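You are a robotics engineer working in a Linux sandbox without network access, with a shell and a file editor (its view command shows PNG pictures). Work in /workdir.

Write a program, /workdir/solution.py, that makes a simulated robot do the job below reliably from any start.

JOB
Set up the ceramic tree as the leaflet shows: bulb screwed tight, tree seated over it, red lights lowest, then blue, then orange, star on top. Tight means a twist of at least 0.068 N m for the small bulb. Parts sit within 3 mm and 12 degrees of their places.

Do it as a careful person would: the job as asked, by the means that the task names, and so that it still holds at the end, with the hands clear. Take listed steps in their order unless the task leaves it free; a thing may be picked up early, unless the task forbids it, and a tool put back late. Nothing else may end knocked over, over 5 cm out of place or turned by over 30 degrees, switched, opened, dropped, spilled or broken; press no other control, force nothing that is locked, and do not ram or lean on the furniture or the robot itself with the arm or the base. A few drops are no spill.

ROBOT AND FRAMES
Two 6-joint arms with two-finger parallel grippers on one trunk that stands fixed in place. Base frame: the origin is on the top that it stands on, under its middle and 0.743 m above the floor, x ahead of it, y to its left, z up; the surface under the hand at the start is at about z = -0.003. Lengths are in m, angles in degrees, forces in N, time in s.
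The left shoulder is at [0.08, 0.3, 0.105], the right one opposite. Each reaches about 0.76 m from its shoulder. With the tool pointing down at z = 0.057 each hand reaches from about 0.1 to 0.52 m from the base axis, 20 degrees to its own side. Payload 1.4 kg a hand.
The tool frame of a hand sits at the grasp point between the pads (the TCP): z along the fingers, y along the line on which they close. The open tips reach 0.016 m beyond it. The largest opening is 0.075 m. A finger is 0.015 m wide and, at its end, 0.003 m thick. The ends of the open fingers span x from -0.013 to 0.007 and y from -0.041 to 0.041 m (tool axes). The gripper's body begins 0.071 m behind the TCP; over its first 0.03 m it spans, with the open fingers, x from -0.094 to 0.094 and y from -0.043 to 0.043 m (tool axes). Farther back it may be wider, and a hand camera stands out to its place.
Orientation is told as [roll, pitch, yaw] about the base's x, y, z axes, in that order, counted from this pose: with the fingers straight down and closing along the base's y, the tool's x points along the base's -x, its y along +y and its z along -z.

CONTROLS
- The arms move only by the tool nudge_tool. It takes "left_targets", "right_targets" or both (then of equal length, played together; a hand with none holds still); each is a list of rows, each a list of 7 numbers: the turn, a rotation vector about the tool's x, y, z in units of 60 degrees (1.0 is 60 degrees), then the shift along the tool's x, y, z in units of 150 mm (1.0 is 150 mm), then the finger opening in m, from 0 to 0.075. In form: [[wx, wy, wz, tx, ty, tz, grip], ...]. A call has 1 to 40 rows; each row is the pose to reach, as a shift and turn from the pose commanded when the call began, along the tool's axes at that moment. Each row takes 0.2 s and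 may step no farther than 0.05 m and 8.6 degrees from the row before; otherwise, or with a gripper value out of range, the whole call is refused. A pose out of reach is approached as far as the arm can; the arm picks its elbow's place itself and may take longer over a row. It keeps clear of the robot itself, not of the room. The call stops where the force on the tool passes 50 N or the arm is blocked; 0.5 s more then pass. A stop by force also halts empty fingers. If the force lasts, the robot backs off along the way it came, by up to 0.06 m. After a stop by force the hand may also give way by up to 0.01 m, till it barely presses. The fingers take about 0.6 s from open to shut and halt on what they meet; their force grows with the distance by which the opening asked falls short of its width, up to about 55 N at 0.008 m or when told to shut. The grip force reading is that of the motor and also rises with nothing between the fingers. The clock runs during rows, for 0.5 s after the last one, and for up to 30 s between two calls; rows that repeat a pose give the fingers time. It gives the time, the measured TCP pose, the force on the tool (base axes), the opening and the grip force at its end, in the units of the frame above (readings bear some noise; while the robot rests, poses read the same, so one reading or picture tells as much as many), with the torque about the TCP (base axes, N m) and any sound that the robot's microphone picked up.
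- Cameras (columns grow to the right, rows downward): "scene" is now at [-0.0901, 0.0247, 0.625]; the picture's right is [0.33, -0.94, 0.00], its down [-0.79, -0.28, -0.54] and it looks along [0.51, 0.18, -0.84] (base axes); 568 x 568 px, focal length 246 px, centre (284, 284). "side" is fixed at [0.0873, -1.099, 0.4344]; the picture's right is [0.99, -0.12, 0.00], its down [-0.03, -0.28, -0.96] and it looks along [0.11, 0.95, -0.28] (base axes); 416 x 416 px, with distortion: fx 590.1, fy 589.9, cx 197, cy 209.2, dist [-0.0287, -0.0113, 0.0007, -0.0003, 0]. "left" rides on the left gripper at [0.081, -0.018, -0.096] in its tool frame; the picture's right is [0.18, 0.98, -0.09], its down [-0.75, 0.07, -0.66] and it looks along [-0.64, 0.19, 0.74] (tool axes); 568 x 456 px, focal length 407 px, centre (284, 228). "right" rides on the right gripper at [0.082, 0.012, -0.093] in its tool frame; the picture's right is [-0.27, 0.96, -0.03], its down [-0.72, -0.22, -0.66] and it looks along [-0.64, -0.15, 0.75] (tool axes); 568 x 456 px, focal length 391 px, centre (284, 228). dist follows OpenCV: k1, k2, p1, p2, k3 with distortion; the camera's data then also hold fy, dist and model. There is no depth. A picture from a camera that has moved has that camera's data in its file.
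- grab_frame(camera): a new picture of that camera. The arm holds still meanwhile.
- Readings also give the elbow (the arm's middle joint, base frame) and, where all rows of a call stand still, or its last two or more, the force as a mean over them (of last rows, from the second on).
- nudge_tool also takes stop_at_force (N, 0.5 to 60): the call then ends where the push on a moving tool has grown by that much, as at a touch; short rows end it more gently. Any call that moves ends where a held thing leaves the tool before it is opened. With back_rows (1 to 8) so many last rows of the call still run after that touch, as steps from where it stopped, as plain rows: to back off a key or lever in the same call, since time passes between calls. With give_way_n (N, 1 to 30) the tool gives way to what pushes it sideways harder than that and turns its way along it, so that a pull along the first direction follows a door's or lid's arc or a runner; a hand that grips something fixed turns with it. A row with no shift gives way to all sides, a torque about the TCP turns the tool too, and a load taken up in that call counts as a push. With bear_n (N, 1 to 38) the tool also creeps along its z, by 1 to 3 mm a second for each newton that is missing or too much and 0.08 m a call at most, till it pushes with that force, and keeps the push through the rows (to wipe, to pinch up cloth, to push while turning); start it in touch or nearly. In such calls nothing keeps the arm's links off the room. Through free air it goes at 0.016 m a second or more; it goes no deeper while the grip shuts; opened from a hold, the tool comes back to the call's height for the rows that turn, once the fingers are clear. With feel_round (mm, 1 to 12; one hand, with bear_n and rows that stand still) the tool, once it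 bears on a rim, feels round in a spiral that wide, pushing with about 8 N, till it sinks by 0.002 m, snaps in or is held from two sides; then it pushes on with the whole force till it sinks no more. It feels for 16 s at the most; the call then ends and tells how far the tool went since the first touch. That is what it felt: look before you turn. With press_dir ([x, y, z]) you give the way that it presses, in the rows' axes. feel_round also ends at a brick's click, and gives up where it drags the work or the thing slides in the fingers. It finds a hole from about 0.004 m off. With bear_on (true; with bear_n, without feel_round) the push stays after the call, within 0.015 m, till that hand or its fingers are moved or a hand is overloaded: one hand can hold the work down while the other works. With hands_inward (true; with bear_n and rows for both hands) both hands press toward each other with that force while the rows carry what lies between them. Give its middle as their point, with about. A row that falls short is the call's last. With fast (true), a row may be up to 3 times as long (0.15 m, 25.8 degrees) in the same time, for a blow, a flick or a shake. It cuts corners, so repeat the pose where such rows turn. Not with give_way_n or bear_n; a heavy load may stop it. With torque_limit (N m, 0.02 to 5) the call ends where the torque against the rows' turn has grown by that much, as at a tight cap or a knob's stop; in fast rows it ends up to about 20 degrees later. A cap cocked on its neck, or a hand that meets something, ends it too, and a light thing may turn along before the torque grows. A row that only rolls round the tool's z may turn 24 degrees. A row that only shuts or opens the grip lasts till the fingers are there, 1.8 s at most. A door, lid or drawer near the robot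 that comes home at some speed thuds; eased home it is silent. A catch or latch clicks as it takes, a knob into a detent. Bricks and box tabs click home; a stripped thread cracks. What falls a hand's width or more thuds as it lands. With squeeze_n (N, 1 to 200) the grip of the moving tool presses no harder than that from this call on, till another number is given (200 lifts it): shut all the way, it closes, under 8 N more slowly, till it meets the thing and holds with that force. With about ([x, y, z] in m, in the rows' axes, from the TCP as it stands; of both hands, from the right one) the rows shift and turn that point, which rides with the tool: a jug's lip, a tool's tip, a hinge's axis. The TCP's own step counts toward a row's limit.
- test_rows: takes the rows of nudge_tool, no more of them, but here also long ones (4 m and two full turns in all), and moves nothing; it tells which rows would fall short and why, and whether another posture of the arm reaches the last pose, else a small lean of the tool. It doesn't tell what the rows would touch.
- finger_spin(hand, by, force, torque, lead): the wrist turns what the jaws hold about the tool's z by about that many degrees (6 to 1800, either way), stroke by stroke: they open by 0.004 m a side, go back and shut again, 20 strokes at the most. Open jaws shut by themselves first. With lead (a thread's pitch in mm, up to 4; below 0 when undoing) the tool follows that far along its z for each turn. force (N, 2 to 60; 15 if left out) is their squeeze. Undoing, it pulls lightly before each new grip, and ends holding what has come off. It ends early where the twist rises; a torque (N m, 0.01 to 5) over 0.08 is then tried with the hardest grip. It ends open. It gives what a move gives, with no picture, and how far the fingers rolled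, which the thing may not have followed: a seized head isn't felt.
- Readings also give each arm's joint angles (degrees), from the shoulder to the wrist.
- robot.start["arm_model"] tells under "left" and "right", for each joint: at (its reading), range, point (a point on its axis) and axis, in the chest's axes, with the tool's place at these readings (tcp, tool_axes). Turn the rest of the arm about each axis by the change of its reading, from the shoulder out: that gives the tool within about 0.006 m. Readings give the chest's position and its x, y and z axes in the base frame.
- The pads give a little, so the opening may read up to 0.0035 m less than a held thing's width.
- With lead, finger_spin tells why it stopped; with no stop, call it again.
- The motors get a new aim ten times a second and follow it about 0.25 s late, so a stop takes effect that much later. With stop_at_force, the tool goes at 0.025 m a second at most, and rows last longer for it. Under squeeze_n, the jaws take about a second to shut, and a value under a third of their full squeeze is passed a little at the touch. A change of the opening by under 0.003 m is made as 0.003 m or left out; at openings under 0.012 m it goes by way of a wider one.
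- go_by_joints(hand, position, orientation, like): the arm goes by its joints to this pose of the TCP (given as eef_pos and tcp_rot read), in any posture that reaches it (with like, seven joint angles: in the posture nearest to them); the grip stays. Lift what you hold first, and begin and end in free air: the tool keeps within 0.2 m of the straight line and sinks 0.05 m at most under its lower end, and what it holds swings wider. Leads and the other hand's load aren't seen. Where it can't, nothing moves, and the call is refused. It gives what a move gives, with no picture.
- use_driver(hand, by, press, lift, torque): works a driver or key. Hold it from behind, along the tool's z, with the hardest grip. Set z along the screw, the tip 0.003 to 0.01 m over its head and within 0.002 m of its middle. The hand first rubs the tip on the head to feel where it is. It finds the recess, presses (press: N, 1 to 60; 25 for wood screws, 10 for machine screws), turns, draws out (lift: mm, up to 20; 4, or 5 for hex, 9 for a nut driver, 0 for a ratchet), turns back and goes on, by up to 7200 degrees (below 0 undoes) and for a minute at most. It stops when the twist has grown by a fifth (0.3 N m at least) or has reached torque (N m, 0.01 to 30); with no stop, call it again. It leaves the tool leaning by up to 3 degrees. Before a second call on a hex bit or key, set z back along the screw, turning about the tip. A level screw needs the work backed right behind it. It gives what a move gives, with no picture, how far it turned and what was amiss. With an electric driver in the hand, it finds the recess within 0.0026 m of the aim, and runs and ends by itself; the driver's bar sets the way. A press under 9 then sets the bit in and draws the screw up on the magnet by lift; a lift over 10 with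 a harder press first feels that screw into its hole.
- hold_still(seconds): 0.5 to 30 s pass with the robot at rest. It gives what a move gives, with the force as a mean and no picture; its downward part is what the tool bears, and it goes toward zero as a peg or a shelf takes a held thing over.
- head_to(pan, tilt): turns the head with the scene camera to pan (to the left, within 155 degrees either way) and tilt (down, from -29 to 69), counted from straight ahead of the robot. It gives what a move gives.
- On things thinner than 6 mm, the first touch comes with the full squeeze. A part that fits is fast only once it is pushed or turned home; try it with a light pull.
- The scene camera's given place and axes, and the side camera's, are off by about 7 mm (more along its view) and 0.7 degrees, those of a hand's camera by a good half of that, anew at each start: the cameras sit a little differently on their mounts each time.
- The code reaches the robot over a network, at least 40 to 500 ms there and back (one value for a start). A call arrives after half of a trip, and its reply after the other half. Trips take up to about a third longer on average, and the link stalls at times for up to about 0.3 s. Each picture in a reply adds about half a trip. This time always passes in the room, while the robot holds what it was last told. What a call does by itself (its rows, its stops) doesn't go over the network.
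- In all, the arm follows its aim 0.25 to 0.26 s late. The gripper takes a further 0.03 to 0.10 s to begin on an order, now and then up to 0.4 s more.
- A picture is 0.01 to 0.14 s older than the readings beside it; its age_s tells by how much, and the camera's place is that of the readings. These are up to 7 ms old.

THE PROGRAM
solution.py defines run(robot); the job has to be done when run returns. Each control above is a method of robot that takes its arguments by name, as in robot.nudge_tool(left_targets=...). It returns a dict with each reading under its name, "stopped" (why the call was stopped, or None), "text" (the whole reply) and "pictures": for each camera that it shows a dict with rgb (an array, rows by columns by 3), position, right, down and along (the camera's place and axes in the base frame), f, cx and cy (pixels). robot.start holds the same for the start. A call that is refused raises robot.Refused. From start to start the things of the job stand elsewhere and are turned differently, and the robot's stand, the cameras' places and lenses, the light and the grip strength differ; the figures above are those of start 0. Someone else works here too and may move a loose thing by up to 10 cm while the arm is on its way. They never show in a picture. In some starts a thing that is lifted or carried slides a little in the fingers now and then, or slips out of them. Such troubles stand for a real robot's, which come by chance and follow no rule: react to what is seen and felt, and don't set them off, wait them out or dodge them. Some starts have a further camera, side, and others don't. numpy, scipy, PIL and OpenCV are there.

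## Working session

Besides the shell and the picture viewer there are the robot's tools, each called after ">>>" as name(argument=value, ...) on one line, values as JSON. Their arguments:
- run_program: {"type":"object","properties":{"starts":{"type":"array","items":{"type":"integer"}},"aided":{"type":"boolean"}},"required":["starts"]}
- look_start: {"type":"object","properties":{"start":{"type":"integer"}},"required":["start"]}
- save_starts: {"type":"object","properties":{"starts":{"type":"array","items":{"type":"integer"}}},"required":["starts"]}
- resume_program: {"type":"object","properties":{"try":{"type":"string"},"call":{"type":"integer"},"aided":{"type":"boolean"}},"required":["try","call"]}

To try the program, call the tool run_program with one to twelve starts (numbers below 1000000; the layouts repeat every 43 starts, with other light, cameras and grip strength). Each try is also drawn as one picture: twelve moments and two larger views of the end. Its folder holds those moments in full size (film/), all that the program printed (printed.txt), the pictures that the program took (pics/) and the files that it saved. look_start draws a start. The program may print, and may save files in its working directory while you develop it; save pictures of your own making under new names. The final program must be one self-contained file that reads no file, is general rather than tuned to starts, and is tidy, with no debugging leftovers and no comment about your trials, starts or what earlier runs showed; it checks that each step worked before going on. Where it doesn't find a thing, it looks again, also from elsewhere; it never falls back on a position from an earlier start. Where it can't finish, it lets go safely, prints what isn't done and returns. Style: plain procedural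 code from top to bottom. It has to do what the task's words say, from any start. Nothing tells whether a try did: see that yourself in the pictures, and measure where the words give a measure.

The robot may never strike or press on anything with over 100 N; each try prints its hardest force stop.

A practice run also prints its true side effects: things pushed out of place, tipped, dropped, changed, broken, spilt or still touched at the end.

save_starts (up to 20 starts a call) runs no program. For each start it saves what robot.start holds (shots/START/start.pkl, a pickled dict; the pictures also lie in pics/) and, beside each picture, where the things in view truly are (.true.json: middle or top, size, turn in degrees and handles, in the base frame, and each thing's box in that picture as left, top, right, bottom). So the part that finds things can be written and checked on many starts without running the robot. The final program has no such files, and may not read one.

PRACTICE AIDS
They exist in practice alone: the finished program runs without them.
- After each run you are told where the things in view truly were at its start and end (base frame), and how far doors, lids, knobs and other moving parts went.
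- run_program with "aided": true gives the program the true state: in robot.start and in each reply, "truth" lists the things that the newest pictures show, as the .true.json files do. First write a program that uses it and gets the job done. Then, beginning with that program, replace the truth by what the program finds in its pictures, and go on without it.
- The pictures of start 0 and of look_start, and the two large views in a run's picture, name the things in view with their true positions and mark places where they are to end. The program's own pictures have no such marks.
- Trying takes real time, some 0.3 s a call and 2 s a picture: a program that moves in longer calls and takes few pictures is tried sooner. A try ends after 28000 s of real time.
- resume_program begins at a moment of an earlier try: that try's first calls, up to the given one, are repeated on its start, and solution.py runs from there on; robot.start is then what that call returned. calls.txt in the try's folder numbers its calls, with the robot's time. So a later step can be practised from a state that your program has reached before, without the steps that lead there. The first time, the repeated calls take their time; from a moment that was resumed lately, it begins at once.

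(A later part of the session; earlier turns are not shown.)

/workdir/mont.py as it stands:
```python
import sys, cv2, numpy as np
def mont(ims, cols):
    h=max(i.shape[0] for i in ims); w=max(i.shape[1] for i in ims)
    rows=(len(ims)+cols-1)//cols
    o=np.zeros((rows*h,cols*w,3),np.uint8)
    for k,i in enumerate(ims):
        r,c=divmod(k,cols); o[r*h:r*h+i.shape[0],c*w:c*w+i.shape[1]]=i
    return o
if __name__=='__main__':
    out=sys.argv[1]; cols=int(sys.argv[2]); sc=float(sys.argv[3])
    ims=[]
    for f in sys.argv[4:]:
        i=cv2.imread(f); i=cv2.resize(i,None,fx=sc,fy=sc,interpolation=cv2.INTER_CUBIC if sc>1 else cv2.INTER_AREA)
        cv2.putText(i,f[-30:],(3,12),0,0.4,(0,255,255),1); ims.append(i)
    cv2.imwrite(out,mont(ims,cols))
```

```bash
cd /workdir; cmp final.py solution.py && cmp solution.py runs/036_start42/solution.py && echo same; sed -n 2423,2522p solution.py; ls runs/036_start39/pics/*.png | sort -V | xargs -n1 basename | tr '\n' ' ' | cut -c1-1500; echo; sed -n '505,520p' runs/035_start30/calls.txt | tr '\n' ';'; echo; sed -n '255,280p' runs/035_start32/calls.txt | tr '\n' ';'; ls runs/035_start32/pics | head -5; cat $(ls runs/035_start32/pics/*.json | head -1) | cut -c1-600
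```

```text
same
# ---------------------------------------------------------------- screwing the bulb in

TIGHT = 0.068  # N m
HOME, PITCH = 29.3, 2.8  # the height of the bulb's foot on the base when it is home, and its thread's pitch (mm)


def bulb_height():
    return (inv(pose_of(the("base"))) @ pose_of(the("bulb")))[2, 3] / MM / size()


def over_bulb(yaw, lift=0.0):
    """Tool poses that grip the bulb from above, on the socket's axis."""
    x, y, z = spot_on(the("base"), (0, 0, np.clip(bulb_height(), HOME, 37) + MIDDLE["bulb"]))
    return shift(x, y, z + 0.008 + lift) @ turn(2, yaw) @ turn(1, np.pi)


def best_swing():
    """The hand, and the falling yaws of its tool, for the longest free stroke round the bulb."""
    yaws, best = np.arange(360, -150, -7.5) * DEG, (0, None, None)
    for hand in SIDE:
        cost = work_cost(hand, over_bulb(yaws), 0.038, 0.025, [the("bulb")], marks_of(the("base")))
        cost += S.random.uniform(0, the("bulb").tries)
        for first, count in itertools.product(range(48), range(5, 22)):
            worth = count / (2 + cost[first:first + count].max())
            if worth > best[0]:
                best = worth, hand, yaws[first:first + count]
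    if not best[0]:
        raise Trouble("no hand has room to turn the bulb")
    return best[1:]


def twist_on(hand, count):
    """The mean twist of the last reading and of some new ones."""
    replies = [S.reply] + [note(S.robot.hold_still(seconds=0.5)) for _ in range(count)]
    return np.mean([reply[hand + "_ft_torque"][2] for reply in replies])


def screw_in():
    """Turns the bulb stroke by stroke with a light grip that slips on it, then harder, till the twist is enough.

    The hand presses down meanwhile, so that the base stays where it is."""
    bulb, base = the("bulb"), the("base")
    hand, yaws = best_swing()
    S.at_work = hand, bulb
    opening = 2 * GIRTH["bulb"] * MM * size() + 0.013

    def swing(angles, press=0.0):
        S.arm[hand].weight = -press
        if not follow(hand, list(joints_for(hand, over_bulb(angles, -0.002 * bool(press)))), free=not press, still=2):
            raise Trouble("the hand was stopped while it turned")

    def release():
        unload(hand)
        set_grip(hand, opening)

    set_grip(hand, opening)
    travel(hand, joints_for(hand, standoff(hand, over_bulb(yaws[0], 0.025))))
    confirm(hand, bulb)
    glide(hand, over_bulb(yaws[0], 0.025))
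    confirm(hand, bulb)
    glide(hand, over_bulb(yaws[0]))
    swing(yaws[:4])
    idle = twist_on(hand, 8)  # what the wrist's own friction shows as
    swing(yaws[3::-1])
    squeeze, turned, hard = 6.0, 0.0, False
    for _ in range(40):
        confirm(hand, bulb)
        to_go = (bulb_height() - HOME) / PITCH * 360
        stroke = yaws[:5 if hard else int(np.clip(to_go + 40, 60, 150) / 7.5) + 1]
        edge_to(hand, over_bulb(yaws[0]), (0, 0, 0.008), (1, 1, 2), 2, 3)
        set_grip(hand, 0, squeeze_n=squeeze)
        wanted = TIGHT + (0.045 if hard else 0.07)  # with a margin for the readings' noise
        for piece in np.split(stroke, range(2, len(stroke)) if to_go < 400 else []):
            swing(piece, min(0.7 * squeeze, 15))
            if twist_on(hand, 0) - idle > wanted + 0.02:  # going on would only drag the base round
                break
        stroke = stroke[stroke >= piece[-1]]
        twist = twist_on(hand, 2) - idle  # read at once, as it fades when the pads creep
        enough = twist > wanted
        release()
        jog(base, 400)
        unsettle(bulb, doubt_of(np.array([0.2, 0.2, 1]), 1))
        confirm(hand, bulb)
        turned += stroke[0] - stroke[-1]
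        if enough and bulb_height() < HOME + 2:
            S.tight = True
            break
        if enough:  # it binds before it is down: back out and start the thread anew
            set_grip(hand, 0, squeeze_n=squeeze + 8)
            swing(stroke[::-1], 5.0)
            release()
        else:
            swing(stroke[::-1])
        hard = twist > 0.04
        squeeze = min(1.4 * max(squeeze, 8), 28) if hard else 6 + 4 * (to_go < 250) + 3 * (turned > 1200 * DEG)
    if not S.tight:
        raise Trouble("the bulb does not get tight")
    base.sure = False  # it may have turned with the bulb
    lift_off(hand, 0.03)
    S.at_work = None
000_left.png 000_right.png 000_scene.png 000_side.png 001_scene.png 006_left.png 008_left.png 013_right.png 015_right.png 016_scene.png 019_scene.png 021_left.png 025_left.png 027_left.png 030_left.png 035_right.png 038_right.png 042_left.png 044_left.png 047_left.png 051_right.png 053_right.png 056_right.png 058_right.png 061_right.png 064_right.png 067_right.png 071_right.png 079_left.png 081_left.png 084_left.png 087_left.png 092_left.png 096_left.png 098_left.png 100_left.png 102_left.png 104_left.png 108_left.png 111_left.png 113_left.png 117_left.png 119_left.png 123_left.png 127_left.png 129_left.png 131_right.png 135_right.png 136_left.png 138_right.png 139_left.png 142_right.png 143_left.png 146_right.png 147_left.png 151_right.png 152_left.png 157_left.png 159_left.png 172_left.png 183_left.png 186_left.png 196_left.png 200_left.png 208_left.png 212_left.png 220_left.png 224_left.png 252_left.png 256_left.png 284_left.png 288_left.png 312_left.png 316_left.png 321_right.png 326_left.png 328_left.png 330_left.png 333_left.png 340_left.png 342_left.png 344_left.png 346_right.png 348_right.png 349_left.png 351_right.png 352_left.png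 354_right.png 355_left.png 357_right.png 358_left.png 360_right.png 361_left.png 364_right.png 365_left.png 367_right.png 368_left.png 372_right.png 373_left.png 376_right.png 377_left.png 381_right.png 383_right.png 387_right.png 389_right.png 393_right.png 395_right.png 397_right.png 400_left.png 404_left.png 405_right.png 409_left.png 41

505 800.6 s nudge_tool;506 802.8 s nudge_tool;507 805.4 s nudge_tool;508 807.0 s nudge_tool;509 807.1 s grab_frame;510 809.9 s nudge_tool;511 810.0 s grab_frame;512 811.9 s nudge_tool;513 812.7 s go_by_joints;514 813.5 s go_by_joints;515 814.5 s nudge_tool;516 816.6 s nudge_tool;517 818.3 s nudge_tool;518 820.0 s nudge_tool;519 820.1 s grab_frame;520 825.5 s nudge_tool;
255 432.5 s nudge_tool;256 432.5 s grab_frame;257 436.0 s nudge_tool;258 440.6 s nudge_tool;259 442.8 s nudge_tool;260 442.9 s grab_frame;261 445.2 s nudge_tool;262 445.2 s grab_frame;263 446.3 s nudge_tool;264 446.4 s grab_frame;265 447.6 s nudge_tool;266 447.7 s grab_frame;267 449.3 s nudge_tool;268 451.5 s nudge_tool;269 452.3 s go_by_joints;270 453.1 s go_by_joints;271 454.0 s nudge_tool;272 455.0 s nudge_tool;273 457.2 s nudge_tool;274 458.6 s nudge_tool;275 461.0 s nudge_tool;276 462.5 s head_to;277 462.6 s grab_frame;278 468.9 s nudge_tool;279 469.0 s grab_frame;280 472.7 s nudge_tool;000_left.json
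000_left.png
000_right.json
000_right.png
000_scene.json
{"position": [0.3174, 0.2813, 0.2112], "right": [-0.2351, 0.9672, -0.0959], "down": [0.7449, 0.2427, 0.6215], "along": [0.6244, 0.0747, -0.7776], "f": 373.0, "cx": 284.0, "cy": 228.0, "age_s": 0.024}
```

```bash
cd /workdir && cat > /tmp/near.py <<'E'
import sys,glob,re
def near(run,call,before,after):
    calls=[int(l.split()[0]) for l in open(f'runs/{run}/calls.txt') if l.split()[-1]=='grab_frame']
    pics=[p for p in sorted(glob.glob(f'runs/{run}/pics/*.png'),key=lambda p:int(re.findall(r'(\d+)_\w+\.png',p)[0])) if '/000_' not in p]
    k=sum(c<call for c in calls); print(len(calls),len(pics),file=sys.stderr)
    return pics[k-before:k+after]
print(' '.join(near('035_start30',512,2,2)+near('035_start32',268,2,3)[:2]+near('035_start32',268,0,3)[1:]))
E
P=runs/036_start39/pics; python mont.py /tmp/m.jpg 4 0.72 $P/152_left.png $P/316_left.png $P/321_right.png $P/351_right.png $(python /tmp/near.py)
python mont.py /tmp/m2.jpg 4 0.72 $(for r in 035_start3{0,1,2,3,4} 036_start3{6,7,8,9} 036_start4{0,1,2}; do ls runs/$r/pics/*.png | sort -V | tail -1; done)
```

```text
357 357
378 378
378 378
```

View /tmp/m.jpg

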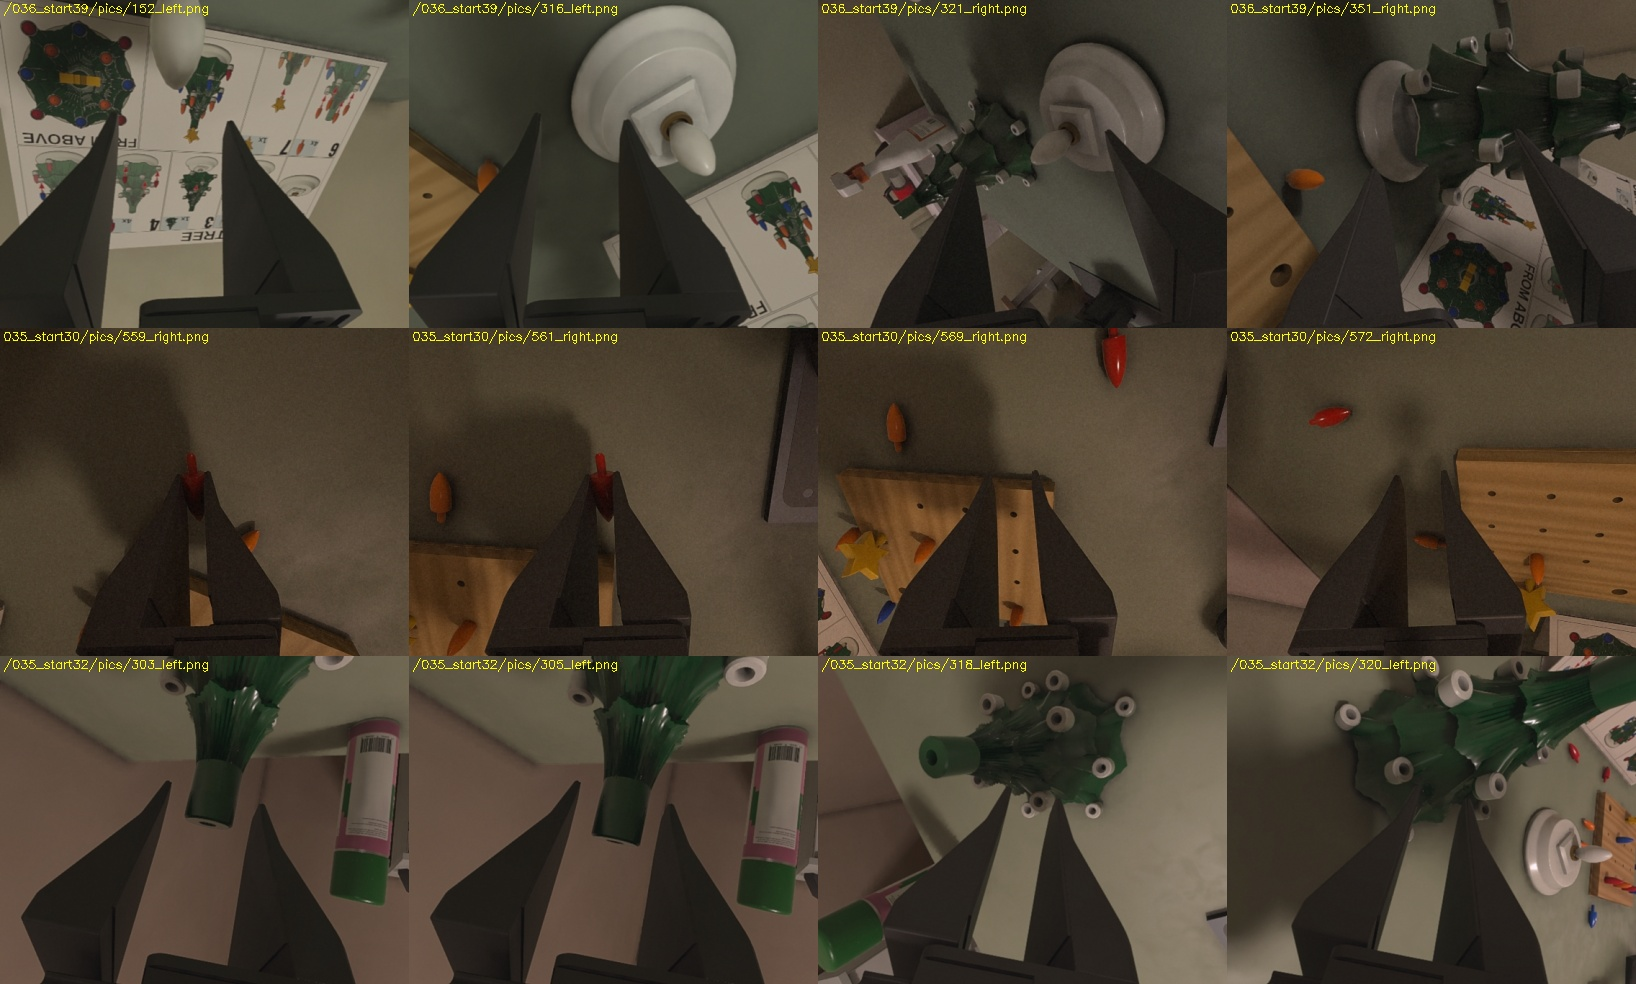

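View /tmp/m2.jpg

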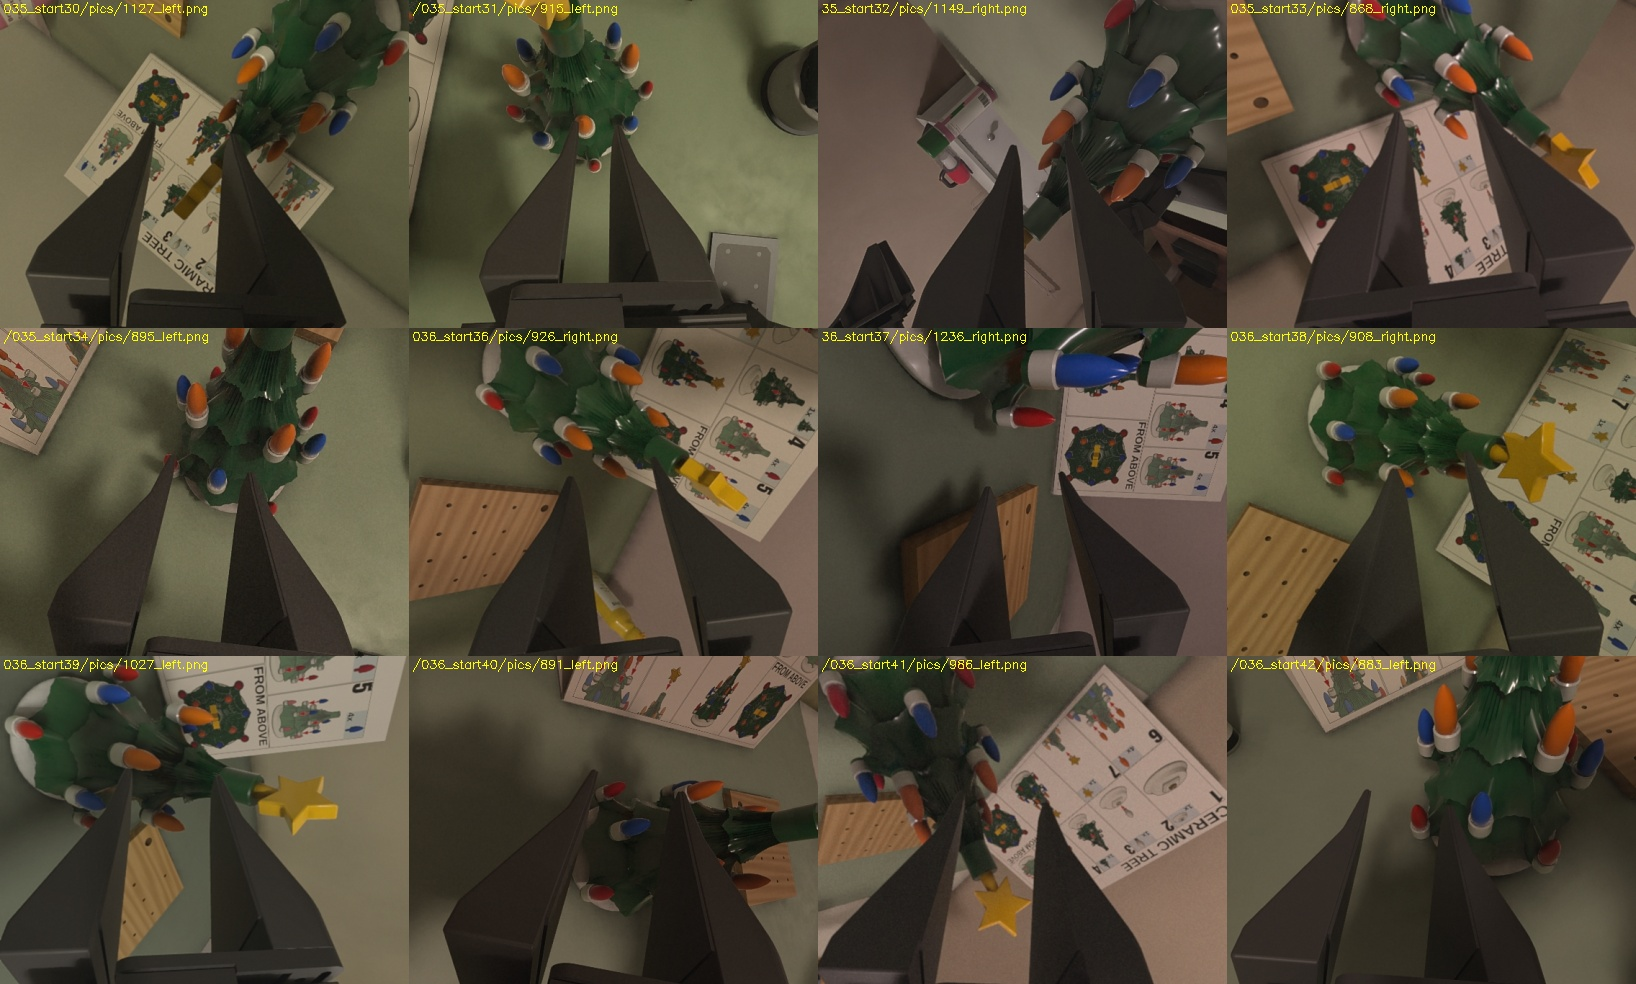

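>>> run_program(starts=[22])

```text
start 22: the simulator could not run this start; take another
```

```bash
cd /workdir; for r in 035_start34 035_start30 035_start33 036_start37; do echo $r; ls runs/$r/pics/*.png | sort -V | xargs -n1 basename | sed 's/.png//; s/eft//; s/ight//' | sed -n '5,105p' | tr '\n' ' '; echo; done
```

```text
035_start34
001_scene 006_l 008_l 013_r 015_r 016_scene 019_scene 021_l 024_l 027_l 029_l 032_l 039_r 045_l 047_l 050_l 056_r 058_r 061_r 063_r 067_r 071_r 074_r 077_r 081_r 083_r 085_r 087_r 092_r 094_r 097_r 101_r 104_r 107_r 110_r 113_r 118_l 121_l 134_l 145_l 149_l 159_l 162_l 173_l 176_l 185_l 188_l 216_l 220_l 247_l 251_l 259_l 264_l 266_l 269_l 271_l 275_l 277_l 283_l 285_l 297_scene 300_l 302_l 304_l 308_l 311_l 313_l 315_l 318_l 324_l 327_l 329_l 331_r 333_r 334_l 336_r 337_l 340_r 341_l 343_r 344_l 346_r 347_l 351_r 352_l 356_r 357_l 361_l 363_l 366_l 370_l 374_l 376_l 378_l 380_l 382_l 384_l 386_l 389_l 395_r 397_r 
035_start30
001_scene 006_l 008_l 013_r 015_r 016_scene 019_scene 021_l 024_l 028_l 032_l 038_r 040_r 044_l 047_l 049_l 053_r 056_r 058_r 061_r 065_r 068_r 071_r 075_r 082_l 084_l 088_l 092_l 096_l 099_l 102_l 105_l 107_l 110_l 115_l 117_l 119_l 121_l 124_l 126_l 129_l 135_r 137_r 140_r 145_r 150_r 154_r 156_r 160_l 165_l 166_r 169_l 170_r 172_l 173_r 176_l 177_r 181_l 182_r 189_l 191_l 204_l 213_l 216_l 226_l 229_l 239_l 243_l 252_l 256_l 264_l 268_l 296_l 300_l 328_l 331_l 349_l 351_l 359_l 363_l 366_l 369_l 371_l 374_l 376_l 382_l 384_l 386_l 389_r 391_r 392_l 394_r 395_l 397_r 399_l 401_r 402_l 404_r 405_l 409_r 410_l 
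035_start33
001_scene 006_l 008_l 013_r 015_r 016_scene 019_scene 022_l 025_l 027_l 030_l 036_r 038_r 044_l 046_l 049_l 055_r 057_r 060_r 062_r 065_r 070_l 075_l 078_l 081_l 086_l 093_l 095_l 099_l 101_l 106_l 111_l 118_l 121_l 123_l 127_r 131_r 132_l 134_r 135_l 139_r 140_l 143_r 144_l 148_r 149_l 155_l 157_l 170_l 180_l 184_l 192_l 196_l 205_l 208_l 236_l 239_l 267_l 271_l 281_l 286_l 288_l 291_l 293_l 296_l 298_l 305_l 307_l 309_l 311_r 313_r 314_l 318_r 319_l 321_r 322_l 324_r 325_l 327_r 328_l 330_r 331_l 335_r 336_l 339_r 341_l 345_l 347_l 349_l 354_l 358_l 362_l 364_l 369_l 372_l 376_l 378_l 381_l 386_l 388_l 390_l 
036_start37
001_scene 006_l 008_l 014_r 016_r 017_scene 020_scene 024_l 027_l 030_l 036_r 039_r 041_r 048_l 050_l 054_l 060_r 062_r 065_r 067_r 070_r 073_r 078_l 084_r 091_l 093_l 096_l 100_l 107_l 111_l 113_l 117_l 121_l 123_l 126_l 130_l 132_l 136_l 141_l 143_l 147_l 149_l 151_l 153_l 158_l 160_l 162_l 165_r 169_r 170_l 172_r 173_l 175_r 176_l 179_r 180_l 184_r 185_l 191_l 193_l 206_l 214_l 218_l 228_l 231_l 241_l 244_l 254_l 257_l 286_l 289_l 301_l 303_l 334_l 337_l 352_l 356_l 358_l 361_l 363_l 365_l 368_l 374_l 377_l 379_l 382_r 384_r 385_l 390_r 391_l 393_r 394_l 398_r 399_l 403_r 404_l 408_r 409_l 414_r 415_l 418_r 
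```

```bash
cd /workdir && g(){ r=$1; shift; for n in "$@"; do ls runs/$r/pics/${n}_*.png; done; }; python mont.py /tmp/m.jpg 6 0.5 $(g 035_start34 271 277 283 285 300 302) $(g 035_start30 110 119 121 124 126 129) $(g 035_start33 093 095 099 101 106 111) $(g 036_start37 117 123 126 130 132 136); cmp solution.py runs/036_start42/solution.py && echo "solution.py is the tested file"
```

```text
solution.py is the tested file
```

View /tmp/m.jpg

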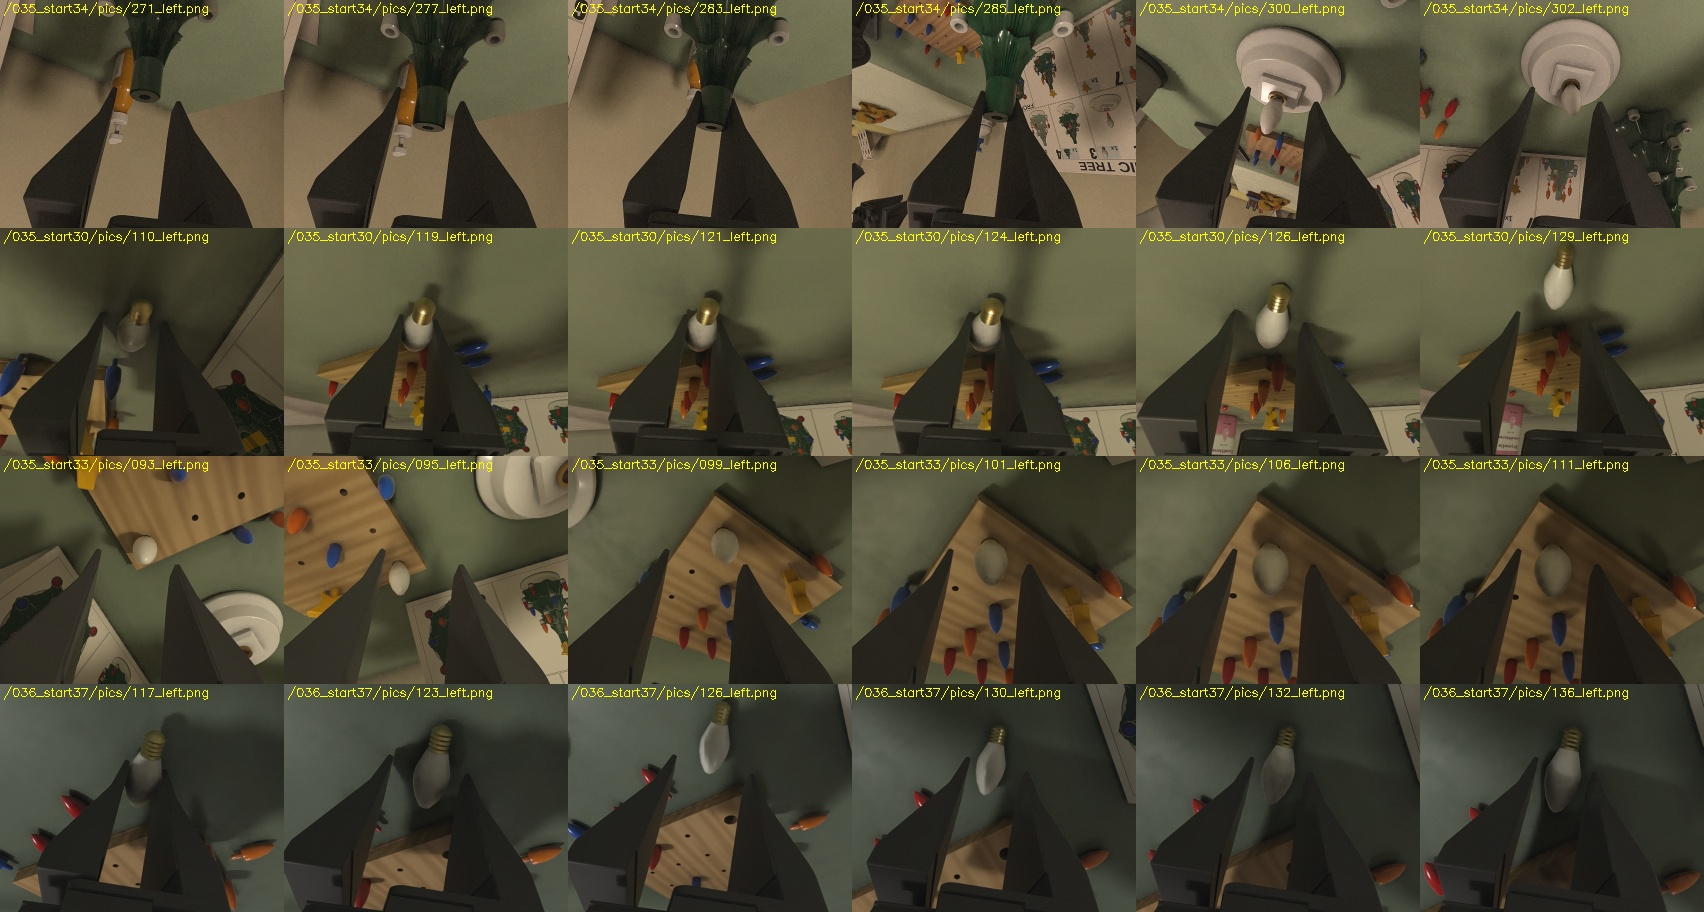

